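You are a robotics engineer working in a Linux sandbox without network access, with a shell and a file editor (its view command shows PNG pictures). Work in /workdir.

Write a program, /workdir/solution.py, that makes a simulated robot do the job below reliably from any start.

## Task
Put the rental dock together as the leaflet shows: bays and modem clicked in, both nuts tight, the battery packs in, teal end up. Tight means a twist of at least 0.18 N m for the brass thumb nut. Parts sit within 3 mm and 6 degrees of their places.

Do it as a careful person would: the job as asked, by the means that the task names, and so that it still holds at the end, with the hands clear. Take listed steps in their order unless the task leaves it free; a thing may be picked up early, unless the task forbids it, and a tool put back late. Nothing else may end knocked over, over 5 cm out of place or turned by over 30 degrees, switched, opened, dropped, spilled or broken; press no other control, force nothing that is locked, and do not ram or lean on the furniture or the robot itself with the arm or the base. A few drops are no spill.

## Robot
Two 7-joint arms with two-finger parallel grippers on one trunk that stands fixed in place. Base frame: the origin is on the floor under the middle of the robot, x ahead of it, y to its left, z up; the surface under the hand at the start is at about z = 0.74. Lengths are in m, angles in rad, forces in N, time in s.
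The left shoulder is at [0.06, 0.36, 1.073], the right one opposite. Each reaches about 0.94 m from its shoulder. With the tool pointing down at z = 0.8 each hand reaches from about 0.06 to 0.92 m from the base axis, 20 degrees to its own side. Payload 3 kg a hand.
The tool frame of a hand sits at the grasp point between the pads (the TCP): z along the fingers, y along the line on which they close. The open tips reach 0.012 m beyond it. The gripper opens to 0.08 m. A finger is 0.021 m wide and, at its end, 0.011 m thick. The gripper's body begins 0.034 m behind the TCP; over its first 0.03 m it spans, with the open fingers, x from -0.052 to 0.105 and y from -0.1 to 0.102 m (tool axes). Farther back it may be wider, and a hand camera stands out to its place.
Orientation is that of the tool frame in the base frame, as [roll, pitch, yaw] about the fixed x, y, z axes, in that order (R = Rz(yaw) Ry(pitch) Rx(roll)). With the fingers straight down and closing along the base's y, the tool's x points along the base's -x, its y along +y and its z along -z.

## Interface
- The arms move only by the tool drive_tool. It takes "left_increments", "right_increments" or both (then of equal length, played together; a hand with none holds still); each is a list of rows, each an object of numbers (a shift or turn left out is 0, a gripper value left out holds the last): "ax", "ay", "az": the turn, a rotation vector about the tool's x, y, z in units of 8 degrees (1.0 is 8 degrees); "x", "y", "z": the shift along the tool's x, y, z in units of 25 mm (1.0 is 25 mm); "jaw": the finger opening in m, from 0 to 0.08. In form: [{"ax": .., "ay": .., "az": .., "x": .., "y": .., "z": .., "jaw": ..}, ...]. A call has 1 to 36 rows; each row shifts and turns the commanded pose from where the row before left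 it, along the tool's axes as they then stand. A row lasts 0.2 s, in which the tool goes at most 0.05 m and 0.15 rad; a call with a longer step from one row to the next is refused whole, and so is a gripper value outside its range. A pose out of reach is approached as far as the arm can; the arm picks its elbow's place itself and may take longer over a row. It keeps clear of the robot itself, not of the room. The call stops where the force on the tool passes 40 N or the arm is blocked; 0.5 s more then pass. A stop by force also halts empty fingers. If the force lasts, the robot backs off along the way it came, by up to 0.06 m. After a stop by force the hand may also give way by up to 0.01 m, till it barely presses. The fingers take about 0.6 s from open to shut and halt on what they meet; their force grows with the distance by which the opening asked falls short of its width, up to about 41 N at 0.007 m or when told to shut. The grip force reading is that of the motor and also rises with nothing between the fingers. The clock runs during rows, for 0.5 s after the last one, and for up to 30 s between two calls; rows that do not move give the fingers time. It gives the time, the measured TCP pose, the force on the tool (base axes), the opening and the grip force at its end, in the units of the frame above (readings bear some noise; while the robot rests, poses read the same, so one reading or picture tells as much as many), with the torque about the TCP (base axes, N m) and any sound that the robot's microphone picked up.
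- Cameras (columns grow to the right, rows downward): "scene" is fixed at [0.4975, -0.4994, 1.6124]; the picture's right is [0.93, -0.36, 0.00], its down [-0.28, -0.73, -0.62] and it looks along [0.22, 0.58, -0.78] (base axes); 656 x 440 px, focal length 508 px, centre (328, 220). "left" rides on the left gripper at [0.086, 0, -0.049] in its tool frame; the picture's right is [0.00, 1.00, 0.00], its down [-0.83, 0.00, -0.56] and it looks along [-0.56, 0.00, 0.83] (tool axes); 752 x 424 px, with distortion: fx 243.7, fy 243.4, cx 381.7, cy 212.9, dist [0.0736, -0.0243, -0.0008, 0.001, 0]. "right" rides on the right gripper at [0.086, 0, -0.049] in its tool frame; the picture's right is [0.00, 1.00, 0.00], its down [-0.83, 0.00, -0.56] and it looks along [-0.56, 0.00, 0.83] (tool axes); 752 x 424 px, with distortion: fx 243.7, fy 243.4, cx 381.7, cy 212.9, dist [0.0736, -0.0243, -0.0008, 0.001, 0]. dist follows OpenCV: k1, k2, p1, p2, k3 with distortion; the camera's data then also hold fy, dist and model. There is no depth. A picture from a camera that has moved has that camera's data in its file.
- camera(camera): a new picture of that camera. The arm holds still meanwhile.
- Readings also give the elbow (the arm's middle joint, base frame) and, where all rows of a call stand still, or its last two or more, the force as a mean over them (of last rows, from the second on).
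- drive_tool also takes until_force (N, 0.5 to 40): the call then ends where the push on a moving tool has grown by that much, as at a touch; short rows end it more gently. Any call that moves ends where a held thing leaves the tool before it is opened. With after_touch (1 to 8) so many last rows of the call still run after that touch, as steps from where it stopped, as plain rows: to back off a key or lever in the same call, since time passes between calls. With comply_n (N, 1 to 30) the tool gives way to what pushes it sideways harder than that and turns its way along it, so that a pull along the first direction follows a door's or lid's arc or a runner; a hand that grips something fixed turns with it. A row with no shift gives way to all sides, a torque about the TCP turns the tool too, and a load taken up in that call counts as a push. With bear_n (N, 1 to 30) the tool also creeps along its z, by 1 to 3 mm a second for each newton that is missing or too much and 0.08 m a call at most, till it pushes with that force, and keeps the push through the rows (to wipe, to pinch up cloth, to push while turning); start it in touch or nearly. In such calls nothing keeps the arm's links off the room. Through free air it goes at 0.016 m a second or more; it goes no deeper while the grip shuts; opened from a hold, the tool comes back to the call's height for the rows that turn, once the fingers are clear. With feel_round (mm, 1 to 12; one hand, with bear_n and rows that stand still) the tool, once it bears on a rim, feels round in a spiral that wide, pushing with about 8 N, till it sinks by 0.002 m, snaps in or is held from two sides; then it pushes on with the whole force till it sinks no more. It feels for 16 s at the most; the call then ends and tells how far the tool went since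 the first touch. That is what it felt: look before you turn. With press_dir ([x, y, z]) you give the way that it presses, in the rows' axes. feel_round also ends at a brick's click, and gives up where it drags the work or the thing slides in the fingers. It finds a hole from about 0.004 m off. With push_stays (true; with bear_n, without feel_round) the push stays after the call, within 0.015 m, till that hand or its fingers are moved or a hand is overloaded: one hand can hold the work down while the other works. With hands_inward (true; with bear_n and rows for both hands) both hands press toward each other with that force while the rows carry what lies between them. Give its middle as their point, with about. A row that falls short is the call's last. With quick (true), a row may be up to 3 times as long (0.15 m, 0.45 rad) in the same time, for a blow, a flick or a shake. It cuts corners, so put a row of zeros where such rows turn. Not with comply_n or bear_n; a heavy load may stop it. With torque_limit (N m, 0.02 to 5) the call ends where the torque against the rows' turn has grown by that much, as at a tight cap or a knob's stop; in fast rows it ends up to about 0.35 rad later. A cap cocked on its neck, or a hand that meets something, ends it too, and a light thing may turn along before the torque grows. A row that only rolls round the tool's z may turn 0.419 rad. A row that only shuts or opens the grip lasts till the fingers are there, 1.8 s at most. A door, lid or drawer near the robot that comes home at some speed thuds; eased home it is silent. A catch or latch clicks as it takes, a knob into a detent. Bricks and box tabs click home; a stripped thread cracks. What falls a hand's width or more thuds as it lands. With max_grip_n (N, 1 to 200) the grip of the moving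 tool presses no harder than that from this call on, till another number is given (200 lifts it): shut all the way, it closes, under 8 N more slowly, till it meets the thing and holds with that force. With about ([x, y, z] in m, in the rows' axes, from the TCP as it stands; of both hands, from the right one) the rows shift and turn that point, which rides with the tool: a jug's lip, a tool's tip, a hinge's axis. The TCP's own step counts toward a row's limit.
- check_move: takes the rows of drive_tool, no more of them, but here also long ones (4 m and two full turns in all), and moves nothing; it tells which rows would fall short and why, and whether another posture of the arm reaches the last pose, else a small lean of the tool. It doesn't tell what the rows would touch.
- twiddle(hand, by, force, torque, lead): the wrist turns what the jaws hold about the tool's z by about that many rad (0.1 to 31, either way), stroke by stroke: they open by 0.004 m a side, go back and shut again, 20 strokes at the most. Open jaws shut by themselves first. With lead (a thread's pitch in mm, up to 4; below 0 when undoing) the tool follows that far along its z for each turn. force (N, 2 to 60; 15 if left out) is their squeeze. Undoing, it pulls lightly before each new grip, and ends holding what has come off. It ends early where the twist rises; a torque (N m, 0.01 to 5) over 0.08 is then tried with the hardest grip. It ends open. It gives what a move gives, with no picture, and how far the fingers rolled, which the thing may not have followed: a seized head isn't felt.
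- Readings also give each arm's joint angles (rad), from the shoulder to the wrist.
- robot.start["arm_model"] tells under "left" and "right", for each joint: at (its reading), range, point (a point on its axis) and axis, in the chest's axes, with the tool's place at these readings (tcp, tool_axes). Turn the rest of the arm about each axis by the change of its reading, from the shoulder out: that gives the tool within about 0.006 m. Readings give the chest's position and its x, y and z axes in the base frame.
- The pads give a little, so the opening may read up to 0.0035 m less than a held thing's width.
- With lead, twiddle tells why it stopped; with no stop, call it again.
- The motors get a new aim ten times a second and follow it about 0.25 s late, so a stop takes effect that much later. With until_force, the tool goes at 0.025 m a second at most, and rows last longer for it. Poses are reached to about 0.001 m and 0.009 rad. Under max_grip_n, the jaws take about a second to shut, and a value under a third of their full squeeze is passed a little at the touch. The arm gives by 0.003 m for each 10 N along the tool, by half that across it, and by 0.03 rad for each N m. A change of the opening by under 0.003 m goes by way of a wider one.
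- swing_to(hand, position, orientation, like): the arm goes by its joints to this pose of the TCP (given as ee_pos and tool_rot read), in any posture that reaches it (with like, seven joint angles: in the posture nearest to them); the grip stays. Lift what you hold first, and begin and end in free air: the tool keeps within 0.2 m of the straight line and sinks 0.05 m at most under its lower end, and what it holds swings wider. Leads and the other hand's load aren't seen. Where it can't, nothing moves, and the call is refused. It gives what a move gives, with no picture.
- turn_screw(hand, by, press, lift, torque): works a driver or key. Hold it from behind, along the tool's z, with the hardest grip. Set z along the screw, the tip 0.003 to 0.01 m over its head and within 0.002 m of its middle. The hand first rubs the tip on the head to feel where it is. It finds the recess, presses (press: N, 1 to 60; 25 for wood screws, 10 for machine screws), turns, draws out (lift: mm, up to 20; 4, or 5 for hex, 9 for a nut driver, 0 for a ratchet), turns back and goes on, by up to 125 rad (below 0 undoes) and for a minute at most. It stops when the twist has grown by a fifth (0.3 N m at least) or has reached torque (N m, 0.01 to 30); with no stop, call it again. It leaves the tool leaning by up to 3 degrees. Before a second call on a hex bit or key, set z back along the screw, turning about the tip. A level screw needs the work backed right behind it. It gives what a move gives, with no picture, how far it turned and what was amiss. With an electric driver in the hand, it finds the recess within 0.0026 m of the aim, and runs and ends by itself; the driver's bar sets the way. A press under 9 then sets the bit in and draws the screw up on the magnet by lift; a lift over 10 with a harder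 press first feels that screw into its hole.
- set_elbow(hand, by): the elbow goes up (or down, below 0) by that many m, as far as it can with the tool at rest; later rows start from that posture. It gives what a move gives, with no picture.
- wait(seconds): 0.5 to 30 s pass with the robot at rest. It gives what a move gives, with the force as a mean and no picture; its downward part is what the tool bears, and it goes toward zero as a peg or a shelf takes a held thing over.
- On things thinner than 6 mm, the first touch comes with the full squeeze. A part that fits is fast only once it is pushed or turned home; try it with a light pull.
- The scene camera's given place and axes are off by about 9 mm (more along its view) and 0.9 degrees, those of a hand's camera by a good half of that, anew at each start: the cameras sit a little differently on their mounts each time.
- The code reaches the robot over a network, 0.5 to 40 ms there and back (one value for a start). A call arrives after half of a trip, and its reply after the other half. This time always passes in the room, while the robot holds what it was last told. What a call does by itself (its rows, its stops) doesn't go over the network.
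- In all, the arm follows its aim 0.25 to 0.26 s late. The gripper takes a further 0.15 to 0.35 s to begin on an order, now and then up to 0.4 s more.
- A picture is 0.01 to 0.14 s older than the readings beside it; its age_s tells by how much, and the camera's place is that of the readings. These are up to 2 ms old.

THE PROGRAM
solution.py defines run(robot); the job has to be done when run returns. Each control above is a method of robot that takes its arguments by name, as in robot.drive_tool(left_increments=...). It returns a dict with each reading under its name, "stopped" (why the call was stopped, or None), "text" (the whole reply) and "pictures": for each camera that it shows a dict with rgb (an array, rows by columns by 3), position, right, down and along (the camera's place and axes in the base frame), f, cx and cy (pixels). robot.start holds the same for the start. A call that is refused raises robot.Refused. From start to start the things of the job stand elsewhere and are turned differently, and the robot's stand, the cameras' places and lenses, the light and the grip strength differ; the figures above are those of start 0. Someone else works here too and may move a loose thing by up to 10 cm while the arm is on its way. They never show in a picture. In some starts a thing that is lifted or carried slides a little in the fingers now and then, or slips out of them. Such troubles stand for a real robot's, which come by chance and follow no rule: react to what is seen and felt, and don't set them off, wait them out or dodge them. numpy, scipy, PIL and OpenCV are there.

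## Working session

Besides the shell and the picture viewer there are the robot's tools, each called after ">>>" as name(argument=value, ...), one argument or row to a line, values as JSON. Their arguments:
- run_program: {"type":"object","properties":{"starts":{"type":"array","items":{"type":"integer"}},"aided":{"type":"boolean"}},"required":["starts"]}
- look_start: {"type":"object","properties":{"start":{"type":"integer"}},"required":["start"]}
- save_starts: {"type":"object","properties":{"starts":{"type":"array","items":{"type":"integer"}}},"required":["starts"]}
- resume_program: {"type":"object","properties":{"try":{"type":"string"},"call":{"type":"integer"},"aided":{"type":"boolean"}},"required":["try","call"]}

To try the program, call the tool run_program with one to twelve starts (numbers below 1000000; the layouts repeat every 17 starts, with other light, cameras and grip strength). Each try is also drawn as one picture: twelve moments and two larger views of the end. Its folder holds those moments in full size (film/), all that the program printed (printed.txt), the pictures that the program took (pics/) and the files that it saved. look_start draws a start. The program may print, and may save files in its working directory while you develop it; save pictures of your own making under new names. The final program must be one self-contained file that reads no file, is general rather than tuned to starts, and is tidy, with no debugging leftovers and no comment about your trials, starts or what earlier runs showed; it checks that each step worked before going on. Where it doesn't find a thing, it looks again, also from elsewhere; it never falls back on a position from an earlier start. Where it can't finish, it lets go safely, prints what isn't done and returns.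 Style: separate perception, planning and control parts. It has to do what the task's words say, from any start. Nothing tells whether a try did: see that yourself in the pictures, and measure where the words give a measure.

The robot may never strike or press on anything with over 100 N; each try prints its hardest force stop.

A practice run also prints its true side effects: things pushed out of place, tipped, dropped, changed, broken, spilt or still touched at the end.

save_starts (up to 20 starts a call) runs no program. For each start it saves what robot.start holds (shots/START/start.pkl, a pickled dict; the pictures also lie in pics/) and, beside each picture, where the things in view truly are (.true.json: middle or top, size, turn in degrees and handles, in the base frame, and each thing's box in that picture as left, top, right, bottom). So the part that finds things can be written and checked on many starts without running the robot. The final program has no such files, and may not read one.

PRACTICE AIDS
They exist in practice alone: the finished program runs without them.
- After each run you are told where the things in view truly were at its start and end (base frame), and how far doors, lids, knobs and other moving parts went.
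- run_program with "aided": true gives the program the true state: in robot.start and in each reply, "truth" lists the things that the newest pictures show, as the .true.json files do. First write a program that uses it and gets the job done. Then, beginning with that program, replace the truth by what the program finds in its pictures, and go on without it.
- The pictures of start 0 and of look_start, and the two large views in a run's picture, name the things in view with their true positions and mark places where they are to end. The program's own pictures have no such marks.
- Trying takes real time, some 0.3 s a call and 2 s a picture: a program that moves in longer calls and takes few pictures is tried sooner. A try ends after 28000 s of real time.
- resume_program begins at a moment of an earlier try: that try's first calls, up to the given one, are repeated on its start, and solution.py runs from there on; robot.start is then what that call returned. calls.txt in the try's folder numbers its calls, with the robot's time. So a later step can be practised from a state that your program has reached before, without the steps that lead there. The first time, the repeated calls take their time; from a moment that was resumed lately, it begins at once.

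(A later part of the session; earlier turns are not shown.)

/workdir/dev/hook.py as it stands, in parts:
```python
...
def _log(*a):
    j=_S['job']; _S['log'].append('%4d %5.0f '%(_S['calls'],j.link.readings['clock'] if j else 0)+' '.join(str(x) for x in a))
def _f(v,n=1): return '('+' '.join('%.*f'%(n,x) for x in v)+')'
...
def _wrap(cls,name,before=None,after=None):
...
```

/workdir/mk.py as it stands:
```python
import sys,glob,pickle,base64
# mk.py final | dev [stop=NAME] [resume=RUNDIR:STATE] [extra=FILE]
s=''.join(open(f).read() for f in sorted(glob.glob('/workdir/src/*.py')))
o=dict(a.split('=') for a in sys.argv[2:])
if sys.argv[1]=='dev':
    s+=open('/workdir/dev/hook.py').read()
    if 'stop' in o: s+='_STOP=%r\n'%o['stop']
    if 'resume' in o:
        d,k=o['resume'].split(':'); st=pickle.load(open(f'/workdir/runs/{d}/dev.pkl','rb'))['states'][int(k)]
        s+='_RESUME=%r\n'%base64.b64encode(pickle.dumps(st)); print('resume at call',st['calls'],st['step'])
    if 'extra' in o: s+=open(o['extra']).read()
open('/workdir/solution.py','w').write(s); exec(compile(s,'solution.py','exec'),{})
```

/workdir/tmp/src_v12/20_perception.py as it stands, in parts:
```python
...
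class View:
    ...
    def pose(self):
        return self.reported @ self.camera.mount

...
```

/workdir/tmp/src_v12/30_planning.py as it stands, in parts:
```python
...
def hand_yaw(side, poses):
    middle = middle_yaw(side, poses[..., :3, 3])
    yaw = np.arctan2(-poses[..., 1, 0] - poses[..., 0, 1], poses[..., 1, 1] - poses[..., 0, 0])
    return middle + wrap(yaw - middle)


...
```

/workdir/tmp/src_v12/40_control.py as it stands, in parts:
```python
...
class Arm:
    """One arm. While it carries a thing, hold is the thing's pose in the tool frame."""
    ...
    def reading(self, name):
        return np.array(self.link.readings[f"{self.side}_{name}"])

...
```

>>> run_program(
  starts=[87,88,89,90,91,92,93,94,95,96,97,98],
)

```text
start 87: the program ran to its end; ended at 1265 s after 742 calls; force stops 0; side effects: none; picture: runs/037_start87/film.png
truly, at the start (base frame, m): dock cover middle [0.884, -0.18, 0.77], turned 101.0 degrees; rent sign middle [0.865, -0.35, 0.803], turned -90.0 degrees; slim battery pack middle [0.675, -0.27, 0.808], turned -90.0 degrees; slim battery pack middle [0.675, -0.325, 0.808], turned -90.0 degrees; slim battery pack middle [0.675, -0.38, 0.808], turned -90.0 degrees; charging bay middle [0.651, 0.261, 0.773], turned -172.0 degrees; charging bay middle [0.765, 0.274, 0.773], turned -152.0 degrees; charging bay middle [0.897, 0.122, 0.773], turned 13.0 degrees; modem plug middle [0.594, 0.04, 0.763], turned 161.0 degrees; brass thumb nut middle [0.772, 0.058, 0.756], turned 165.0 degrees; brass thumb nut middle [0.705, 0.313, 0.752], turned -5.0 degrees; rental dock case middle [0.7, -0.09, 0.783], turned -90.0 degrees; rental dock board middle [0.785, -0.09, 0.758], turned -90.0 degrees
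truly, at the end (base frame, m): dock cover middle [0.701, -0.089, 0.807], turned -90.0 degrees; rent sign middle [0.748, -0.089, 0.855], turned -89.0 degrees; slim battery pack middle [0.686, -0.045, 0.828], turned -90.0 degrees; slim battery pack middle [0.686, -0.089, 0.828], turned -90.0 degrees; slim battery pack middle [0.685, -0.135, 0.828], turned 90.0 degrees; charging bay middle [0.686, -0.044, 0.785], turned -90.0 degrees; charging bay middle [0.686, -0.089, 0.785], turned -90.0 degrees; charging bay middle [0.686, -0.134, 0.785], turned 90.0 degrees; brass thumb nut middle [0.686, 0.006, 0.808], turned -113.0 degrees; brass thumb nut middle [0.686, -0.184, 0.808], turned -124.0 degrees
The dock is put together.

start 88: the program ran to its end; ended at 1331 s after 796 calls; force stops 0; side effects: none; picture: runs/037_start88/film.png
truly, at the start (base frame, m): dock cover middle [0.82, -0.04, 0.771], turned -90.0 degrees; rent sign middle [0.815, -0.3, 0.803], turned -90.0 degrees; slim battery pack middle [0.625, -0.22, 0.808], turned -90.0 degrees; slim battery pack middle [0.625, -0.275, 0.808], turned -90.0 degrees; slim battery pack middle [0.625, -0.33, 0.808], turned -90.0 degrees; charging bay middle [0.882, 0.176, 0.773], turned -37.0 degrees; charging bay middle [0.545, 0.022, 0.773], turned 177.0 degrees; charging bay middle [0.777, 0.254, 0.773], turned 66.0 degrees; modem plug middle [0.697, 0.339, 0.763], turned -131.0 degrees; brass thumb nut middle [0.609, 0.334, 0.756], turned -17.0 degrees; brass thumb nut middle [0.531, 0.136, 0.756], turned 82.0 degrees; rental dock case middle [0.65, -0.04, 0.783], turned -90.0 degrees; rental dock board middle [0.735, -0.04, 0.758], turned -90.0 degrees
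truly, at the end (base frame, m): dock cover middle [0.65, -0.04, 0.807], turned -91.0 degrees; rent sign middle [0.697, -0.04, 0.855], turned -91.0 degrees; slim battery pack middle [0.635, 0.007, 0.828], turned -91.0 degrees; slim battery pack middle [0.633, -0.039, 0.829], turned -92.0 degrees; slim battery pack middle [0.635, -0.084, 0.828], turned -91.0 degrees; charging bay middle [0.634, -0.084, 0.785], turned -91.0 degrees; charging bay middle [0.636, 0.006, 0.785], turned -91.0 degrees; charging bay middle [0.634, -0.039, 0.786], turned 89.0 degrees; brass thumb nut middle [0.633, -0.134, 0.808], turned 131.0 degrees; brass thumb nut middle [0.637, 0.056, 0.808], turned -45.0 degrees
cover: the cover slipped out of the fingers
The dock is put together.

start 89: the program ran to its end; ended at 1245 s after 739 calls; force stops 0; side effects: none; picture: runs/037_start89/film.png
truly, at the start (base frame, m): dock cover middle [0.849, 0.022, 0.769], turned -102.0 degrees; rent sign middle [0.815, -0.35, 0.803], turned -90.0 degrees; slim battery pack middle [0.625, -0.27, 0.808], turned -90.0 degrees; slim battery pack middle [0.625, -0.325, 0.808], turned -90.0 degrees; slim battery pack middle [0.625, -0.38, 0.808], turned -90.0 degrees; charging bay middle [0.8, 0.205, 0.773], turned 141.0 degrees; charging bay middle [0.703, 0.276, 0.773], turned 38.0 degrees; charging bay middle [0.556, 0.14, 0.773], turned -46.0 degrees; modem plug middle [0.638, 0.258, 0.763], turned 6.0 degrees; brass thumb nut middle [0.632, 0.111, 0.756], turned -159.0 degrees; brass thumb nut middle [0.539, 0.068, 0.756], turned -51.0 degrees; rental dock case middle [0.65, -0.09, 0.783], turned -90.0 degrees; rental dock board middle [0.735, -0.09, 0.758], turned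 -90.0 degrees
truly, at the end (base frame, m): dock cover middle [0.649, -0.092, 0.807], turned -91.0 degrees; rent sign middle [0.699, -0.093, 0.855], turned -91.0 degrees; slim battery pack middle [0.636, -0.045, 0.828], turned -91.0 degrees; slim battery pack middle [0.636, -0.091, 0.828], turned -91.0 degrees; slim battery pack middle [0.634, -0.137, 0.828], turned -91.0 degrees; charging bay middle [0.635, -0.091, 0.785], turned 89.0 degrees; charging bay middle [0.634, -0.136, 0.785], turned 89.0 degrees; charging bay middle [0.636, -0.046, 0.785], turned 89.0 degrees; brass thumb nut middle [0.637, 0.004, 0.808], turned -74.0 degrees; brass thumb nut middle [0.633, -0.186, 0.808], turned -103.0 degrees
The dock is put together.

start 90: the program ran to its end; ended at 1372 s after 830 calls; force stops 0; side effects: none; picture: runs/037_start90/film.png
truly, at the start (base frame, m): dock cover middle [0.87, -0.04, 0.771], turned -90.0 degrees; rent sign middle [0.865, -0.3, 0.803], turned -90.0 degrees; slim battery pack middle [0.675, -0.22, 0.808], turned -90.0 degrees; slim battery pack middle [0.675, -0.275, 0.808], turned -90.0 degrees; slim battery pack middle [0.675, -0.33, 0.808], turned -90.0 degrees; charging bay middle [0.904, 0.171, 0.773], turned -118.0 degrees; charging bay middle [0.635, 0.328, 0.773], turned 129.0 degrees; charging bay middle [0.615, 0.165, 0.773], turned 19.0 degrees; modem plug middle [0.713, 0.124, 0.763], turned -56.0 degrees; brass thumb nut middle [0.824, 0.316, 0.756], turned -53.0 degrees; brass thumb nut middle [0.751, 0.294, 0.756], turned -41.0 degrees; rental dock case middle [0.7, -0.04, 0.783], turned -90.0 degrees; rental dock board middle [0.785, -0.04, 0.758], turned -90.0 degrees
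truly, at the end (base frame, m): dock cover middle [0.7, -0.039, 0.807], turned -91.0 degrees; rent sign middle [0.746, -0.04, 0.855], turned -91.0 degrees; slim battery pack middle [0.686, 0.008, 0.828], turned -92.0 degrees; slim battery pack middle [0.683, -0.038, 0.828], turned -91.0 degrees; slim battery pack middle [0.684, -0.084, 0.828], turned -91.0 degrees; charging bay middle [0.683, -0.083, 0.785], turned -91.0 degrees; charging bay middle [0.684, -0.038, 0.785], turned 89.0 degrees; charging bay middle [0.685, 0.007, 0.785], turned -92.0 degrees; brass thumb nut middle [0.682, -0.133, 0.808], turned -160.0 degrees; brass thumb nut middle [0.686, 0.057, 0.808], turned -83.0 degrees
modem: the left hand touched something where it should be free
modem: the modem slipped out of the fingers
modem: the modem slipped out of the fingers
pack 3: the pack slipped out of the fingers
The dock is put together.

start 91: the program ran to its end; ended at 1129 s after 644 calls; force stops 0; side effects: none; picture: runs/037_start91/film.png
truly, at the start (base frame, m): dock cover middle [0.836, -0.021, 0.771], turned 112.0 degrees; rent sign middle [0.815, -0.3, 0.803], turned -90.0 degrees; slim battery pack middle [0.625, -0.22, 0.808], turned -90.0 degrees; slim battery pack middle [0.625, -0.275, 0.808], turned -90.0 degrees; slim battery pack middle [0.625, -0.33, 0.808], turned -90.0 degrees; charging bay middle [0.552, 0.299, 0.773], turned -104.0 degrees; charging bay middle [0.798, 0.242, 0.773], turned 110.0 degrees; charging bay middle [0.646, 0.127, 0.773], turned -126.0 degrees; modem plug middle [0.582, 0.217, 0.763], turned 84.0 degrees; brass thumb nut middle [0.853, 0.157, 0.756], turned 165.0 degrees; brass thumb nut middle [0.655, 0.296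, 0.756], turned -129.0 degrees; rental dock case middle [0.65, -0.04, 0.783], turned -90.0 degrees; rental dock board middle [0.735, -0.04, 0.758], turned -90.0 degrees
truly, at the end (base frame, m): dock cover middle [0.651, -0.039, 0.807], turned -91.0 degrees; rent sign middle [0.699, -0.04, 0.855], turned -90.0 degrees; slim battery pack middle [0.637, 0.008, 0.828], turned -91.0 degrees; slim battery pack middle [0.635, -0.038, 0.828], turned -91.0 degrees; slim battery pack middle [0.635, -0.083, 0.828], turned -91.0 degrees; charging bay middle [0.635, -0.082, 0.785], turned -91.0 degrees; charging bay middle [0.636, -0.038, 0.785], turned -91.0 degrees; charging bay middle [0.636, 0.008, 0.785], turned 89.0 degrees; brass thumb nut middle [0.634, -0.132, 0.808], turned 33.0 degrees; brass thumb nut middle [0.637, 0.058, 0.808], turned 41.0 degrees
The dock is put together.

start 92: the program ran to its end; ended at 1208 s after 738 calls; force stops 1, the hardest at 40 N; side effects: none; picture: runs/037_start92/film.png
truly, at the start (base frame, m): dock cover middle [0.82, 0.06, 0.771], turned -90.0 degrees; rent sign middle [0.815, -0.2, 0.803], turned -90.0 degrees; slim battery pack middle [0.625, -0.12, 0.808], turned -90.0 degrees; slim battery pack middle [0.625, -0.175, 0.808], turned -90.0 degrees; slim battery pack middle [0.625, -0.23, 0.808], turned -90.0 degrees; charging bay middle [0.86, 0.297, 0.773], turned 143.0 degrees; charging bay middle [0.615, 0.252, 0.773], turned 5.0 degrees; charging bay middle [0.773, 0.364, 0.773], turned -145.0 degrees; modem plug middle [0.838, 0.219, 0.763], turned -98.0 degrees; brass thumb nut middle [0.652, 0.419, 0.756], turned 107.0 degrees; brass thumb nut middle [0.744, 0.289, 0.756],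 turned 6.0 degrees; rental dock case middle [0.65, 0.06, 0.783], turned -90.0 degrees
truly, at the end (base frame, m): dock cover middle [0.651, 0.064, 0.807], turned -90.0 degrees; rent sign middle [0.699, 0.064, 0.855], turned -89.0 degrees; slim battery pack middle [0.636, 0.11, 0.828], turned -90.0 degrees; slim battery pack middle [0.636, 0.064, 0.828], turned -90.0 degrees; slim battery pack middle [0.635, 0.02, 0.828], turned -91.0 degrees; charging bay middle [0.635, 0.019, 0.785], turned 89.0 degrees; charging bay middle [0.636, 0.109, 0.785], turned 89.0 degrees; charging bay middle [0.636, 0.064, 0.785], turned -90.0 degrees; brass thumb nut middle [0.635, -0.031, 0.808], turned 69.0 degrees; brass thumb nut middle [0.636, 0.159, 0.808], turned -68.0 degrees
nut 2: the robot refused drive_tool: row 1 steps farther than a row can; nothing moved
The dock is put together.

start 93: the program ran to its end; ended at 1337 s after 805 calls; force stops 0; side effects: none; picture: runs/037_start93/film.png
truly, at the start (base frame, m): dock cover middle [0.846, -0.153, 0.771], turned -104.0 degrees; rent sign middle [0.815, -0.4, 0.803], turned -90.0 degrees; slim battery pack middle [0.625, -0.32, 0.808], turned -90.0 degrees; slim battery pack middle [0.625, -0.375, 0.808], turned -90.0 degrees; slim battery pack middle [0.625, -0.43, 0.808], turned -90.0 degrees; charging bay middle [0.658, 0.229, 0.773], turned -157.0 degrees; charging bay middle [0.558, 0.087, 0.773], turned 100.0 degrees; charging bay middle [0.623, 0.155, 0.773], turned -93.0 degrees; modem plug middle [0.532, -0.066, 0.763], turned 157.0 degrees; brass thumb nut middle [0.583, 0.208, 0.756], turned 131.0 degrees; brass thumb nut middle [0.55, 0.146, 0.756], turned 157.0 degrees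; rental dock case middle [0.65, -0.14, 0.783], turned -90.0 degrees; rental dock board middle [0.735, -0.14, 0.758], turned -90.0 degrees
truly, at the end (base frame, m): dock cover middle [0.65, -0.136, 0.807], turned -90.0 degrees; rent sign middle [0.696, -0.136, 0.855], turned -90.0 degrees; slim battery pack middle [0.635, -0.091, 0.828], turned -90.0 degrees; slim battery pack middle [0.635, -0.135, 0.828], turned -89.0 degrees; slim battery pack middle [0.636, -0.18, 0.828], turned -89.0 degrees; charging bay middle [0.635, -0.18, 0.785], turned -90.0 degrees; charging bay middle [0.635, -0.09, 0.785], turned 90.0 degrees; charging bay middle [0.635, -0.135, 0.785], turned -90.0 degrees; brass thumb nut middle [0.635, -0.23, 0.808], turned -110.0 degrees; brass thumb nut middle [0.635, -0.04, 0.808], turned 43.0 degrees
cover: the cover slipped out of the fingers
cover: the cover is not seen in its place
The dock is put together.

start 94: the program ran to its end; ended at 1331 s after 811 calls; force stops 0; side effects: none; picture: runs/037_start94/film.png
truly, at the start (base frame, m): dock cover middle [0.82, -0.04, 0.771], turned -90.0 degrees; rent sign middle [0.815, -0.3, 0.803], turned -90.0 degrees; slim battery pack middle [0.625, -0.22, 0.808], turned -90.0 degrees; slim battery pack middle [0.625, -0.275, 0.808], turned -90.0 degrees; slim battery pack middle [0.625, -0.33, 0.808], turned -90.0 degrees; charging bay middle [0.527, 0.191, 0.773], turned 5.0 degrees; charging bay middle [0.542, -0.052, 0.773], turned 150.0 degrees; charging bay middle [0.859, 0.206, 0.773], turned 88.0 degrees; modem plug middle [0.576, 0.303, 0.763], turned 96.0 degrees; brass thumb nut middle [0.692, 0.266, 0.756], turned -166.0 degrees; brass thumb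 nut middle [0.755, 0.15, 0.756], turned 8.0 degrees; rental dock case middle [0.65, -0.04, 0.783], turned -90.0 degrees; rental dock board middle [0.735, -0.04, 0.758], turned -90.0 degrees
truly, at the end (base frame, m): dock cover middle [0.641, -0.033, 0.807], turned -87.0 degrees; rent sign middle [0.69, -0.031, 0.855], turned -87.0 degrees; slim battery pack middle [0.625, 0.01, 0.828], turned -88.0 degrees; slim battery pack middle [0.626, -0.033, 0.828], turned -88.0 degrees; slim battery pack middle [0.627, -0.079, 0.828], turned -87.0 degrees; charging bay middle [0.626, -0.034, 0.785], turned -88.0 degrees; charging bay middle [0.624, 0.011, 0.785], turned 92.0 degrees; charging bay middle [0.627, -0.079, 0.785], turned 93.0 degrees; brass thumb nut middle [0.622, 0.061, 0.808], turned -88.0 degrees; brass thumb nut middle [0.629, -0.129, 0.808], turned 3.0 degrees
bay 3: the bay slipped out of the fingers
nut 1: the nut slipped out of the fingers
pack 1: the pack slipped out of the fingers
The dock is put together.

start 95: the program ran to its end; ended at 2260 s after 1817 calls; force stops 0; side effects: none; picture: runs/037_start95/film.png
truly, at the start (base frame, m): dock cover middle [0.82, 0.06, 0.771], turned -90.0 degrees; rent sign middle [0.815, -0.2, 0.803], turned -90.0 degrees; slim battery pack middle [0.625, -0.12, 0.808], turned -90.0 degrees; slim battery pack middle [0.625, -0.175, 0.808], turned -90.0 degrees; slim battery pack middle [0.625, -0.23, 0.808], turned -90.0 degrees; charging bay middle [0.568, 0.277, 0.773], turned -3.0 degrees; charging bay middle [0.669, 0.301, 0.773], turned 88.0 degrees; charging bay middle [0.818, 0.364, 0.773], turned -161.0 degrees; modem plug middle [0.607, 0.272, 0.763], turned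 -60.0 degrees; brass thumb nut middle [0.9, 0.206, 0.756], turned 166.0 degrees; brass thumb nut middle [0.529, 0.192, 0.756], turned 85.0 degrees; rental dock case middle [0.65, 0.06, 0.783], turned -90.0 degrees
truly, at the end (base frame, m): dock cover middle [0.65, 0.059, 0.807], turned -91.0 degrees; rent sign middle [0.697, 0.059, 0.855], turned -90.0 degrees; slim battery pack middle [0.636, 0.104, 0.828], turned -91.0 degrees; slim battery pack middle [0.635, 0.059, 0.828], turned -91.0 degrees; slim battery pack middle [0.634, 0.014, 0.828], turned -91.0 degrees; charging bay middle [0.636, 0.105, 0.785], turned -91.0 degrees; charging bay middle [0.635, 0.06, 0.785], turned 89.0 degrees; charging bay middle [0.634, 0.015, 0.785], turned -91.0 degrees; brass thumb nut middle [0.633, -0.035, 0.808], turned -43.0 degrees; brass thumb nut middle [0.637, 0.155, 0.808], turned -86.0 degrees
nut 1: nut 1 is not tight
nut 2: the nut slipped out of the fingers
nut 2: the nut has moved
nut 2: nut 2 is not tight
The dock is put together.

start 96: the program ran to its end; ended at 1150 s after 698 calls; force stops 0; side effects: none; picture: runs/037_start96/film.png
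truly, at the start (base frame, m): dock cover middle [0.833, 0.007, 0.771], turned 81.0 degrees; rent sign middle [0.815, -0.3, 0.803], turned -90.0 degrees; slim battery pack middle [0.625, -0.22, 0.808], turned -90.0 degrees; slim battery pack middle [0.625, -0.275, 0.808], turned -90.0 degrees; slim battery pack middle [0.625, -0.33, 0.808], turned -90.0 degrees; charging bay middle [0.806, 0.227, 0.773], turned -170.0 degrees; charging bay middle [0.737, 0.278, 0.773], turned -65.0 degrees; charging bay middle [0.664, 0.202, 0.773], turned 106.0 degrees; modem plug middle [0.542, 0.226, 0.763], turned -100.0 degrees; brass thumb nut middle [0.53, 0.168, 0.756], turned 170.0 degrees; brass thumb nut middle [0.684, 0.351, 0.751], turned 15.0 degrees; rental dock case middle [0.65, -0.04, 0.783], turned -90.0 degrees; rental dock board middle [0.735, -0.04, 0.758], turned -90.0 degrees
truly, at the end (base frame, m): dock cover middle [0.651, -0.038, 0.807], turned -91.0 degrees; rent sign middle [0.699, -0.039, 0.855], turned -90.0 degrees; slim battery pack middle [0.636, 0.007, 0.828], turned -91.0 degrees; slim battery pack middle [0.636, -0.039, 0.828], turned -91.0 degrees; slim battery pack middle [0.636, -0.085, 0.828], turned -91.0 degrees; charging bay middle [0.636, -0.039, 0.785], turned -91.0 degrees; charging bay middle [0.636, -0.084, 0.785], turned -91.0 degrees; charging bay middle [0.637, 0.007, 0.785], turned -91.0 degrees; brass thumb nut middle [0.638, 0.056, 0.808], turned 1.0 degrees; brass thumb nut middle [0.635, -0.134, 0.808], turned -86.0 degrees
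nut 1: the robot refused drive_tool: row 1 steps farther than a row can; nothing moved
The dock is put together.

start 97: the program ran to its end; ended at 1210 s after 737 calls; force stops 0; side effects: none; picture: runs/037_start97/film.png
truly, at the start (base frame, m): dock cover middle [0.876, -0.026, 0.771], turned 71.0 degrees; rent sign middle [0.865, -0.3, 0.803], turned -90.0 degrees; slim battery pack middle [0.675, -0.22, 0.808], turned -90.0 degrees; slim battery pack middle [0.675, -0.275, 0.808], turned -90.0 degrees; slim battery pack middle [0.675, -0.33, 0.808], turned -90.0 degrees; charging bay middle [0.669, 0.319, 0.773], turned 36.0 degrees; charging bay middle [0.587, 0.069, 0.773], turned -168.0 degrees; charging bay middle [0.833, 0.262, 0.773], turned -178.0 degrees; modem plug middle [0.587, -0.048, 0.763], turned 39.0 degrees; brass thumb nut middle [0.678, 0.219, 0.756], turned 69.0 degrees; brass thumb nut middle [0.585, 0.165, 0.756], turned -33.0 degrees; rental dock case middle [0.7, -0.04, 0.783], turned -90.0 degrees; rental dock board middle [0.785, -0.04, 0.758], turned -90.0 degrees
truly, at the end (base frame, m): dock cover middle [0.7, -0.039, 0.807], turned -91.0 degrees; rent sign middle [0.748, -0.041, 0.855], turned -90.0 degrees; slim battery pack middle [0.685, 0.006, 0.828], turned -91.0 degrees; slim battery pack middle [0.684, -0.038, 0.828], turned -91.0 degrees; slim battery pack middle [0.684, -0.084, 0.828], turned -90.0 degrees; charging bay middle [0.684, -0.083, 0.785], turned 89.0 degrees; charging bay middle [0.685, 0.007, 0.785], turned -91.0 degrees; charging bay middle [0.685, -0.038, 0.785], turned -91.0 degrees; brass thumb nut middle [0.683, -0.133, 0.808], turned 126.0 degrees; brass thumb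 nut middle [0.686, 0.057, 0.808], turned -47.0 degrees
The dock is put together.

start 98: the program ran to its end; ended at 1165 s after 700 calls; force stops 0; side effects: none; picture: runs/037_start98/film.png
truly, at the start (base frame, m): dock cover middle [0.82, -0.04, 0.771], turned -90.0 degrees; rent sign middle [0.815, -0.3, 0.803], turned -90.0 degrees; slim battery pack middle [0.625, -0.22, 0.808], turned -90.0 degrees; slim battery pack middle [0.625, -0.275, 0.808], turned -90.0 degrees; slim battery pack middle [0.625, -0.33, 0.808], turned -90.0 degrees; charging bay middle [0.757, 0.317, 0.773], turned 42.0 degrees; charging bay middle [0.528, 0.246, 0.773], turned 9.0 degrees; charging bay middle [0.601, 0.292, 0.773], turned 144.0 degrees; modem plug middle [0.535, -0.004, 0.763], turned -83.0 degrees; brass thumb nut middle [0.634, 0.122, 0.756], turned -73.0 degrees; brass thumb nut middle [0.721, 0.223, 0.756], turned 134.0 degrees; rental dock case middle [0.65, -0.04, 0.783], turned -90.0 degrees; rental dock board middle [0.735, -0.04, 0.758], turned -90.0 degrees
truly, at the end (base frame, m): dock cover middle [0.652, -0.04, 0.807], turned -91.0 degrees; rent sign middle [0.701, -0.041, 0.855], turned -91.0 degrees; slim battery pack middle [0.638, 0.005, 0.828], turned -91.0 degrees; slim battery pack middle [0.636, -0.039, 0.828], turned -91.0 degrees; slim battery pack middle [0.637, -0.085, 0.828], turned -91.0 degrees; charging bay middle [0.636, -0.084, 0.785], turned 89.0 degrees; charging bay middle [0.637, 0.006, 0.785], turned -91.0 degrees; charging bay middle [0.637, -0.039, 0.785], turned -91.0 degrees; brass thumb nut middle [0.638, 0.056, 0.808], turned -10.0 degrees; brass thumb nut middle [0.635, -0.134, 0.808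], turned -41.0 degrees
The dock is put together.
```

```bash
cd /workdir; head -5 runs/037_start95/calls.txt | cut -c1-300; ls runs/037_start95; grep -n -c . runs/037_start95/calls.txt; grep -n -i -E 'torque_limit' runs/037_start95/calls.txt | cut -c1-160 | awk 'NR%3==1' | head -50
```

```text
1 0.1 s check_move
2 2.8 s drive_tool
3 3.5 s drive_tool
4 3.5 s check_move
5 5.6 s drive_tool
calls.txt
film
film.png
pics
printed.txt
solution.py
1817
```

View /workdir/runs/037_start95/film.png

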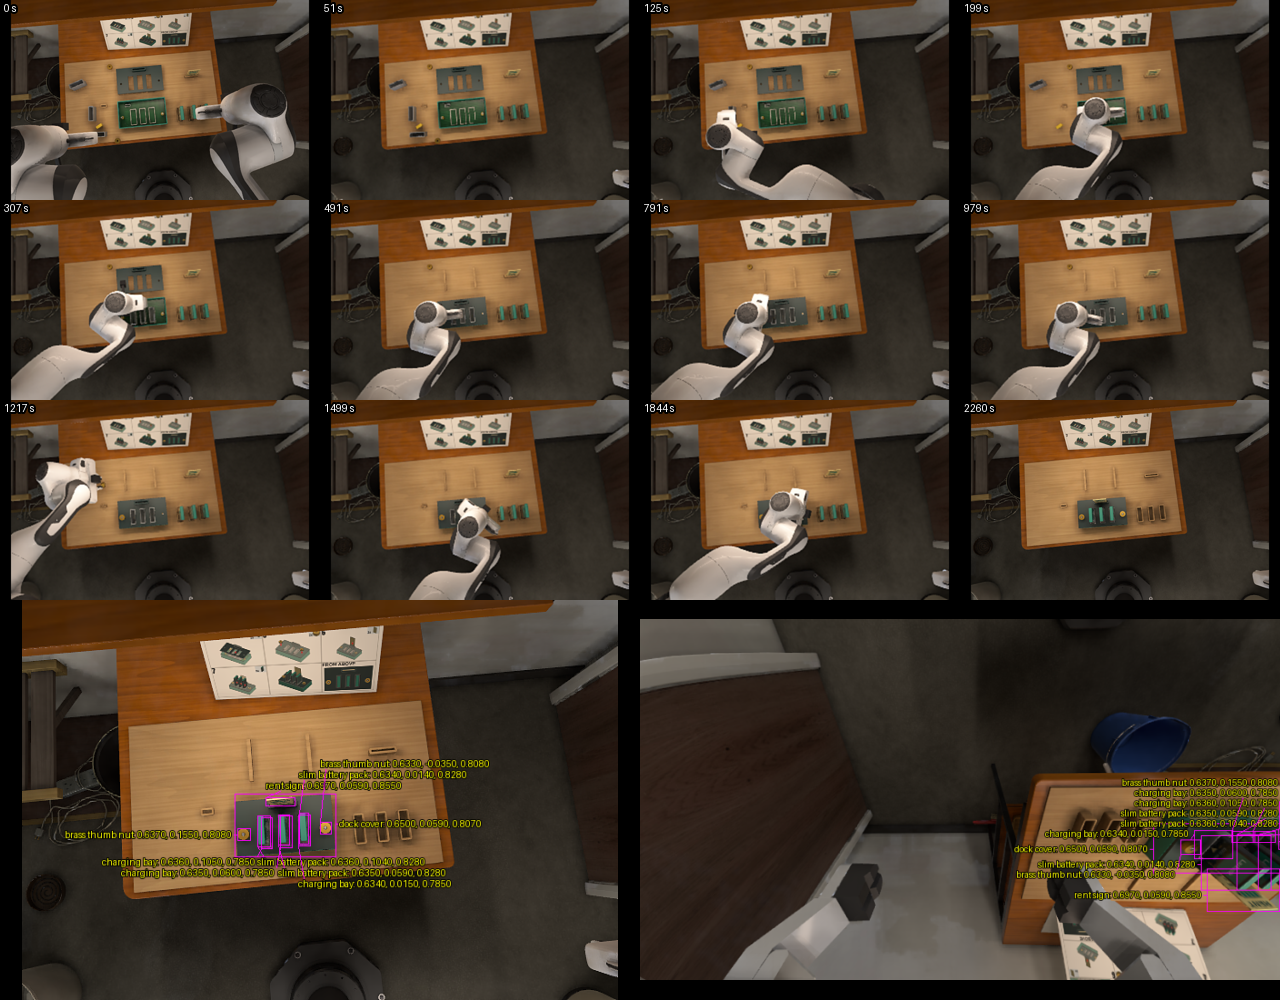

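```bash
cd /workdir && python - <<'E'
import re
for s in (92,96,95):
    L=[l.split() for l in open(f'runs/037_start{s}/calls.txt')]
    odd=[' '.join(l) for l in L if len(l)>4]
    print(s,len(L),odd[:10])
L=[l.split() for l in open('runs/037_start95/calls.txt')]
t=[float(l[1]) for l in L]
print(' '.join('%s%.1f'%(l[3][0] if l[3]!='camera' else 'C',b-a) for l,a,b in list(zip(L[1:],t,t[1:]))[310:470]))
E
cat > dev/scr.py <<'E'

_in=dict(on=0)
_scr=Arm.screw
def _screw(a,*x):
    _in['on']=1
    try: return _scr(a,*x)
    finally: _in['on']=0
Arm.screw=_screw
def _dr(a,r,c,rows,**k):
    if _in['on']: _log('    S',len(rows),'yaw %.3f'%hand_yaw(a.side,a.pose),'z %.4f'%a.pose[2,3],'T %.2f'%a.twist,'F',_f(a.reading('wrist_force')),'w',a.opening,'g',a.reading('grasp_force'),'STOP' if r else '')
_wrap(Arm,'drive',None,_dr)
E
python mk.py dev extra=dev/scr.py "stop=nut 2"
```

```text
92 737 []
96 697 []
95 1817 []
d5.8 d3.7 d5.9 d3.7 d5.5 d3.7 d6.1 d3.7 d6.2 d3.7 d5.7 d3.7 d5.8 d3.7 d5.9 d3.7 d5.7 d3.8 d5.7 d3.7 d5.7 d3.7 d5.5 d3.7 d5.3 d3.8 d5.5 d0.9 d0.7 d0.7 d0.7 d0.7 d0.7 d0.7 d0.8 d0.7 d0.7 d0.7 d0.7 d0.7 d0.7 d0.8 d0.7 d0.7 d0.7 d0.7 d0.9 d0.7 d0.7 d0.7 d0.7 d0.7 d0.7 d0.7 d0.7 d0.7 d0.7 d0.8 d0.7 d0.7 d0.9 d0.7 d0.7 d0.7 d0.7 d0.7 d0.7 d0.7 d0.8 d0.7 d0.7 d0.8 d5.5 d1.0 d0.7 d0.7 d0.7 d0.7 d0.7 d0.7 d0.7 d0.7 d0.8 d0.7 d0.7 d0.7 d0.7 d0.7 d0.7 d0.7 d0.7 d0.7 d0.7 d0.7 d0.8 d0.7 d0.7 d0.7 d0.7 d0.7 d0.7 d0.7 d0.7 d0.7 d0.8 d0.7 d0.7 d0.7 d0.7 d0.7 d0.7 d0.7 d0.8 d0.7 d0.7 d0.8 d5.3 d1.0 d0.7 d0.7 d0.7 d0.7 d0.7 d0.8 d0.7 d0.7 d0.7 d0.7 d0.7 d0.7 d0.7 d0.7 d0.7 d0.7 d0.8 d0.7 d0.7 d0.7 d0.7 d0.7 d0.7 d0.7 d0.7 d0.7 d0.7 d0.7 d0.8 d0.7 d0.7 d0.7 d0.7 d0.7 d0.7 d0.7 d0.7 d0.7 d0.7 d0.7 d0.8 d0.7
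```

>>> run_program(
  starts=[95,92],
  aided=true,
)

```text
start 95: the program ran to its end; ended at 1554 s after 1084 calls; force stops 0; side effects: none; picture: runs/038_start95/film.png
truly, at the start (base frame, m): dock cover middle [0.82, 0.06, 0.771], turned -90.0 degrees; rent sign middle [0.815, -0.2, 0.803], turned -90.0 degrees; slim battery pack middle [0.625, -0.12, 0.808], turned -90.0 degrees; slim battery pack middle [0.625, -0.175, 0.808], turned -90.0 degrees; slim battery pack middle [0.625, -0.23, 0.808], turned -90.0 degrees; charging bay middle [0.568, 0.277, 0.773], turned -3.0 degrees; charging bay middle [0.669, 0.301, 0.773], turned 88.0 degrees; charging bay middle [0.818, 0.364, 0.773], turned -161.0 degrees; modem plug middle [0.607, 0.272, 0.763], turned -60.0 degrees; brass thumb nut middle [0.9, 0.206, 0.756], turned 166.0 degrees; brass thumb nut middle [0.529, 0.192, 0.756], turned 85.0 degrees; rental dock case middle [0.65, 0.06, 0.783], turned -90.0 degrees
truly, at the end (base frame, m): dock cover middle [0.648, 0.06, 0.807], turned -92.0 degrees; rent sign middle [0.816, -0.2, 0.803], turned -90.0 degrees; slim battery pack middle [0.626, -0.12, 0.808], turned -90.0 degrees; slim battery pack middle [0.626, -0.175, 0.808], turned -90.0 degrees; slim battery pack middle [0.626, -0.23, 0.808], turned -90.0 degrees; charging bay middle [0.632, 0.015, 0.785], turned 88.0 degrees; charging bay middle [0.635, 0.105, 0.785], turned 88.0 degrees; charging bay middle [0.633, 0.06, 0.785], turned -92.0 degrees; brass thumb nut middle [0.63, -0.035, 0.808], turned 42.0 degrees; brass thumb nut middle [0.636, 0.155, 0.808], turned 100.0 degrees
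bay 1: the bay slipped out of the fingers
bay 2: the bay slipped out of the fingers
bay 2: the bay does not come up with the hand as it should
bay 2: the bay does not come up with the hand as it should
bay 2: the bay does not come up with the hand as it should
modem: the left arm did not get where it was sent (None)
modem: the modem has clicked but is not seen in its place
nut 2: nut 2 is not tight
The dock is put together.

start 92: the program ran to its end; ended at 882 s after 493 calls; force stops 0; side effects: none; picture: runs/038_start92/film.png
truly, at the start (base frame, m): dock cover middle [0.82, 0.06, 0.771], turned -90.0 degrees; rent sign middle [0.815, -0.2, 0.803], turned -90.0 degrees; slim battery pack middle [0.625, -0.12, 0.808], turned -90.0 degrees; slim battery pack middle [0.625, -0.175, 0.808], turned -90.0 degrees; slim battery pack middle [0.625, -0.23, 0.808], turned -90.0 degrees; charging bay middle [0.86, 0.297, 0.773], turned 143.0 degrees; charging bay middle [0.615, 0.252, 0.773], turned 5.0 degrees; charging bay middle [0.773, 0.364, 0.773], turned -145.0 degrees; modem plug middle [0.838, 0.219, 0.763], turned -98.0 degrees; brass thumb nut middle [0.652, 0.419, 0.756], turned 107.0 degrees; brass thumb nut middle [0.744, 0.289, 0.756], turned 6.0 degrees; rental dock case middle [0.65, 0.06, 0.783], turned -90.0 degrees
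truly, at the end (base frame, m): dock cover middle [0.651, 0.066, 0.807], turned -90.0 degrees; rent sign middle [0.815, -0.2, 0.803], turned -90.0 degrees; slim battery pack middle [0.625, -0.12, 0.808], turned -90.0 degrees; slim battery pack middle [0.625, -0.175, 0.808], turned -90.0 degrees; slim battery pack middle [0.625, -0.23, 0.808], turned -90.0 degrees; charging bay middle [0.635, 0.021, 0.785], turned -91.0 degrees; charging bay middle [0.636, 0.111, 0.785], turned 90.0 degrees; charging bay middle [0.635, 0.066, 0.786], turned -91.0 degrees; brass thumb nut middle [0.635, -0.029, 0.808], turned -26.0 degrees; brass thumb nut middle [0.636, 0.161, 0.808], turned 76.0 degrees
The dock is put together.
```

```bash
cd /workdir; grep -E '    S |twist|screw|took' runs/038_start95/dev.txt > tmp/s95.txt; wc -l tmp/s95.txt; awk '/screw|twist|took/{print; n=0; next} {n++; if ($4>1 || n%6==0) print}' tmp/s95.txt | cut -c1-120 | awk 'NR<=75 || (NR>100 && NR<135)'; grep twist tmp/s95.txt
```

```text
444 tmp/s95.txt
 105   141    took 0.0226 20.9
 144   195    took 0.0226 20.9
 180   242    took 0.0225 20.7
 223   303    took 0.0223 21.1
 261   354    took 0.0227 20.6
 297   397    took 0.0699 21.0
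 331   442    took 0.0227 20.9
 371   507    took 0.0702 21.0
 408   561    took 0.0294 20.6
 495   677    took 0.0709 21.0
 537   732    took 0.0244 21.1
 564   761    screw left 17 lean 0.0 h 7.5
 566   766     S 16 yaw -2.205 z 0.8238 T 0.02 F (0.8 -0.8 0.8) w 0.0235 g 21.5 
 567   771     S 18 yaw 0.039 z 0.8233 T 0.05 F (-0.2 -0.4 -0.2) w 0.0238 g 20.7 
 568   775     S 16 yaw -2.208 z 0.8230 T 0.04 F (3.3 2.7 0.0) w 0.0239 g 21.4 
 569   781     S 19 yaw 0.037 z 0.8243 T 0.01 F (-0.3 -0.4 1.1) w 0.0245 g 21.2 
 570   785     S 16 yaw -2.213 z 0.8238 T 0.06 F (3.3 0.3 1.4) w 0.0235 g 21.2 
 571   790     S 19 yaw 0.037 z 0.8227 T 0.04 F (-0.4 -0.9 1.0) w 0.024 g 21.3 
 572   794     S 16 yaw -2.215 z 0.8224 T 0.06 F (2.6 -0.1 0.9) w 0.0235 g 21.3 
 573   799     S 19 yaw 0.037 z 0.8226 T -0.02 F (-0.6 -0.7 -0.5) w 0.0242 g 21.0 
 574   803     S 16 yaw -2.208 z 0.8222 T 0.00 F (0.7 -3.2 0.6) w 0.0234 g 21.4 
 575   808     S 19 yaw 0.034 z 0.8223 T 0.03 F (0.1 -1.6 -0.6) w 0.024 g 21.5 
 576   812     S 16 yaw -2.205 z 0.8218 T 0.03 F (-3.0 -2.0 0.6) w 0.0234 g 20.7 
 577   818     S 18 yaw 0.032 z 0.8221 T 0.02 F (-0.7 -1.7 0.3) w 0.0239 g 20.8 
 578   821     S 16 yaw -2.212 z 0.8214 T -0.03 F (-3.7 -2.4 3.5) w 0.0236 g 21.0 
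 579   827     S 19 yaw 0.039 z 0.8211 T 0.01 F (-1.0 -0.7 1.2) w 0.0241 g 21.3 
 580   831     S 16 yaw -2.206 z 0.8207 T 0.00 F (-2.7 -2.6 1.8) w 0.0236 g 21.2 
 581   836     S 18 yaw 0.039 z 0.8207 T 0.02 F (0.7 -1.1 -0.5) w 0.024 g 20.3 
 582   840     S 16 yaw -2.217 z 0.8204 T 0.00 F (-3.9 -1.8 -0.5) w 0.0234 g 21.3 
 583   845     S 19 yaw 0.039 z 0.8198 T 0.02 F (0.0 0.2 -0.4) w 0.0242 g 20.8 
 584   849     S 16 yaw -2.210 z 0.8195 T -0.02 F (-3.6 -2.2 -0.9) w 0.0233 g 21.0 
 585   854     S 19 yaw 0.032 z 0.8208 T 0.04 F (-0.2 1.6 0.4) w 0.0237 g 21.1 
 586   858     S 16 yaw -2.208 z 0.8204 T -0.04 F (-3.0 -0.8 3.7) w 0.0235 g 21.4 
 587   864     S 19 yaw 0.037 z 0.8186 T 0.03 F (0.3 2.5 0.3) w 0.0237 g 20.8 
 588   868     S 16 yaw -2.208 z 0.8183 T 0.01 F (-3.9 -2.2 -0.2) w 0.0236 g 20.8 
 589   873     S 19 yaw 0.039 z 0.8199 T 0.01 F (-0.8 -1.1 -0.3) w 0.0236 g 21.0 
 590   877     S 16 yaw -2.212 z 0.8197 T -0.05 F (-3.5 1.1 3.4) w 0.0233 g 20.8 
 591   883     S 19 yaw 0.037 z 0.8178 T 0.01 F (-1.2 1.9 1.3) w 0.0233 g 20.9 
 592   886     S 16 yaw -2.215 z 0.8174 T 0.01 F (-3.0 -2.9 0.9) w 0.0233 g 21.3 
 593   892     S 19 yaw 0.042 z 0.8192 T 0.03 F (-2.6 2.0 -0.1) w 0.0233 g 20.8 
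 594   896     S 16 yaw -2.213 z 0.8186 T -0.02 F (-4.0 1.4 4.1) w 0.0233 g 21.2 
 595   902     S 19 yaw 0.037 z 0.8161 T -0.04 F (-0.4 3.2 0.2) w 0.0239 g 21.5 
 596   906     S 16 yaw -2.210 z 0.8155 T -0.04 F (-0.5 -0.8 -3.5) w 0.0239 g 20.8 
 597   911     S 19 yaw 0.038 z 0.8191 T 0.06 F (-0.4 -0.4 0.9) w 0.0243 g 20.7 
 598   912     S 16 yaw -0.147 z 0.8189 T 0.22 F (-1.0 -0.1 0.4) w 0.0233 g 21.1 STOP
 600   914     S 1 yaw -0.239 z 0.8189 T 0.38 F (0.8 -1.6 -0.4) w 0.0233 g 21.6 
 600   914    twist 0.38
 621   938    took 0.0251 20.9
 654   993    screw left 13 lean 0.3 h 7.5
 656   997     S 12 yaw -2.472 z 0.8239 T 0.05 F (-2.6 -2.2 1.1) w 0.0234 g 21.0 
 657  1002     S 15 yaw -0.795 z 0.8243 T -0.08 F (-2.5 -1.7 0.4) w 0.0242 g 21.1 
 658  1005     S 12 yaw -2.468 z 0.8241 T 0.01 F (-0.8 -1.3 2.7) w 0.0234 g 21.0 
 659  1009     S 14 yaw -0.788 z 0.8221 T -0.06 F (1.4 1.2 0.4) w 0.0245 g 21.2 
 660  1012     S 12 yaw -2.475 z 0.8217 T 0.03 F (0.1 0.9 -2.1) w 0.0235 g 21.2 
 661  1016     S 15 yaw -0.791 z 0.8250 T -0.04 F (-0.7 -2.4 0.0) w 0.0235 g 21.4 
 662  1019     S 12 yaw -2.470 z 0.8244 T 0.02 F (-3.9 -3.0 4.4) w 0.0235 g 21.2 
 663  1024     S 14 yaw -0.793 z 0.8215 T 0.00 F (-0.9 -1.8 2.1) w 0.0238 g 21.0 
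 664  1027     S 12 yaw -2.468 z 0.8212 T 0.02 F (-2.2 -1.7 -0.1) w 0.0237 g 21.2 
 665  1032     S 14 yaw -0.797 z 0.8228 T -0.02 F (-1.7 -1.1 -0.6) w 0.0241 g 20.6 
 666  1035     S 12 yaw -2.472 z 0.8227 T 0.01 F (0.1 -0.2 0.7) w 0.0235 g 21.6 
 667  1039     S 15 yaw -0.786 z 0.8226 T -0.02 F (-0.7 -0.5 2.1) w 0.0244 g 20.8 
 668  1042     S 12 yaw -2.479 z 0.8223 T 0.00 F (-0.7 3.7 3.1) w 0.0237 g 20.8 
 669  1047     S 15 yaw -0.786 z 0.8209 T 0.08 F (1.0 1.1 -1.0) w 0.0243 g 20.2 
 670  1050     S 12 yaw -2.474 z 0.8206 T -0.04 F (-3.7 2.1 -0.4) w 0.0235 g 21.0 
 671  1055     S 15 yaw -0.786 z 0.8221 T -0.01 F (-0.4 -1.5 0.5) w 0.0244 g 21.2 
 672  1058     S 12 yaw -2.478 z 0.8218 T 0.01 F (-2.6 -3.7 2.7) w 0.0235 g 21.0 
 673  1063     S 15 yaw -0.788 z 0.8197 T -0.01 F (-0.2 -2.5 0.1) w 0.0243 g 21.3 
 674  1066     S 12 yaw -2.477 z 0.8194 T 0.02 F (-4.1 0.7 0.6) w 0.0238 g 21.7 
 675  1072     S 15 yaw -0.789 z 0.8234 T -0.06 F (-0.1 -0.5 0.6) w 0.024 g 20.7 
 676  1074     S 12 yaw -2.470 z 0.8226 T -0.02 F (-6.4 1.2 8.3) w 0.0233 g 21.7 
 677  1080     S 14 yaw -0.791 z 0.8174 T 0.01 F (-1.1 -3.1 0.3) w 0.0234 g 20.7 
 678  1083     S 12 yaw -2.464 z 0.8172 T -0.01 F (-4.0 -1.0 -4.1) w 0.0234 g 21.6 
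 679  1088     S 14 yaw -0.798 z 0.8231 T -0.02 F (0.4 0.5 -0.7) w 0.0234 g 21.3 
 680  1091     S 12 yaw -2.463 z 0.8228 T 0.02 F (-6.6 3.4 6.8) w 0.0234 g 20.6 
 681  1096     S 14 yaw -0.793 z 0.8168 T 0.02 F (2.4 2.0 -0.3) w 0.024 g 20.7 
 720  1198     S 1 yaw -1.686 z 0.8174 T -0.03 F (-0.5 0.6 0.4) w 0.0244 g 20.9 
 726  1202     S 1 yaw -1.975 z 0.8174 T 0.22 F (-4.1 0.2 1.1) w 0.0243 g 21.0 
 732  1206     S 1 yaw -2.276 z 0.8170 T 0.12 F (-3.1 1.7 0.2) w 0.0253 g 20.9 
 737  1214     S 15 yaw -0.792 z 0.8169 T 0.09 F (0.7 2.2 0.4) w 0.0252 g 20.9 
 738  1216     S 12 yaw -1.137 z 0.8169 T 0.22 F (-0.1 -0.8 -0.1) w 0.0238 g 21.0 STOP
 744  1220     S 1 yaw -1.436 z 0.8169 T 0.20 F (-3.6 -3.2 0.4) w 0.0251 g 20.4 
 750  1224     S 1 yaw -1.743 z 0.8165 T -0.06 F (-3.1 0.2 0.5) w 0.0241 g 20.6 
 756  1228     S 1 yaw -2.033 z 0.8168 T 0.15 F (-3.8 1.0 2.1) w 0.0243 g 21.1 
 762  1233     S 1 yaw -2.337 z 0.8167 T 0.10 F (-1.1 1.9 0.0) w 0.0252 g 20.7 
 766  1240     S 15 yaw -0.795 z 0.8165 T 0.03 F (-1.0 0.8 0.6) w 0.0248 g 21.0 
 767  1242     S 12 yaw -1.377 z 0.8168 T -0.03 F (0.5 1.8 0.8) w 0.0252 g 20.9 STOP
 768  1242     S 1 yaw -1.425 z 0.8168 T 0.19 F (-1.6 -0.5 0.4) w 0.025 g 20.8 
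 774  1247     S 1 yaw -1.730 z 0.8168 T -0.04 F (-0.1 0.7 -0.5) w 0.0245 g 20.9 
 780  1251     S 1 yaw -2.022 z 0.8169 T 0.23 F (-0.8 0.8 0.7) w 0.0242 g 21.0 
 786  1255     S 1 yaw -2.324 z 0.8171 T 0.14 F (-0.2 0.1 0.1) w 0.025 g 20.8 
 790  1262     S 15 yaw -0.790 z 0.8173 T 0.04 F (-1.2 -0.6 1.5) w 0.0248 g 20.8 
 791  1264     S 12 yaw -1.145 z 0.8166 T 0.25 F (-0.8 -1.9 0.6) w 0.0238 g 21.5 STOP
 792  1264     S 1 yaw -1.191 z 0.8167 T 0.34 F (-0.2 -0.3 0.1) w 0.0238 g 20.9 
 798  1268     S 1 yaw -1.495 z 0.8167 T 0.06 F (-1.4 -0.3 0.6) w 0.0251 g 20.8 
 804  1273     S 1 yaw -1.798 z 0.8168 T -0.07 F (-0.4 0.0 0.6) w 0.0242 g 20.9 
 810  1277     S 1 yaw -2.093 z 0.8170 T 0.26 F (-1.2 0.7 0.8) w 0.0247 g 21.5 
 816  1281     S 1 yaw -2.397 z 0.8170 T 0.05 F (0.3 0.4 0.6) w 0.0251 g 20.7 
 819  1288     S 15 yaw -0.797 z 0.8169 T 0.00 F (1.0 0.2 0.6) w 0.0252 g 21.4 
 820  1289     S 12 yaw -1.203 z 0.8166 T 0.16 F (-1.3 -2.3 -0.4) w 0.0238 g 21.0 STOP
 822  1290     S 1 yaw -1.304 z 0.8166 T 0.25 F (-2.3 -0.8 0.3) w 0.0243 g 21.2 
 828  1295     S 1 yaw -1.605 z 0.8167 T 0.07 F (-3.4 -0.2 1.7) w 0.0252 g 21.2 
 834  1299     S 1 yaw -1.906 z 0.8164 T 0.06 F (-3.6 -0.8 0.4) w 0.0236 g 21.2 
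 840  1303     S 1 yaw -2.203 z 0.8164 T 0.16 F (-0.6 0.8 -0.2) w 0.0249 g 20.1 
 846  1308     S 1 yaw -2.505 z 0.8165 T 0.05 F (0.1 0.2 0.3) w 0.0247 g 21.6 
 847  1312     S 15 yaw -0.795 z 0.8169 T -0.15 F (-0.7 -1.4 0.8) w 0.0247 g 20.8 
 848  1314     S 12 yaw -1.146 z 0.8170 T -0.28 F (-0.3 -0.8 0.0) w 0.0235 g 20.9 STOP
 852  1316     S 1 yaw -1.335 z 0.8171 T 0.23 F (0.3 -0.7 -0.6) w 0.0247 g 21.2 
 858  1321     S 1 yaw -1.643 z 0.8171 T 0.01 F (-1.4 0.4 0.6) w 0.0249 g 20.9 
 864  1325     S 1 yaw -1.938 z 0.8172 T 0.16 F (-2.9 0.6 1.5) w 0.0235 g 21.3 
 600   914    twist 0.38
1025  1477    twist -0.03
1076  1541    twist 0.36
```

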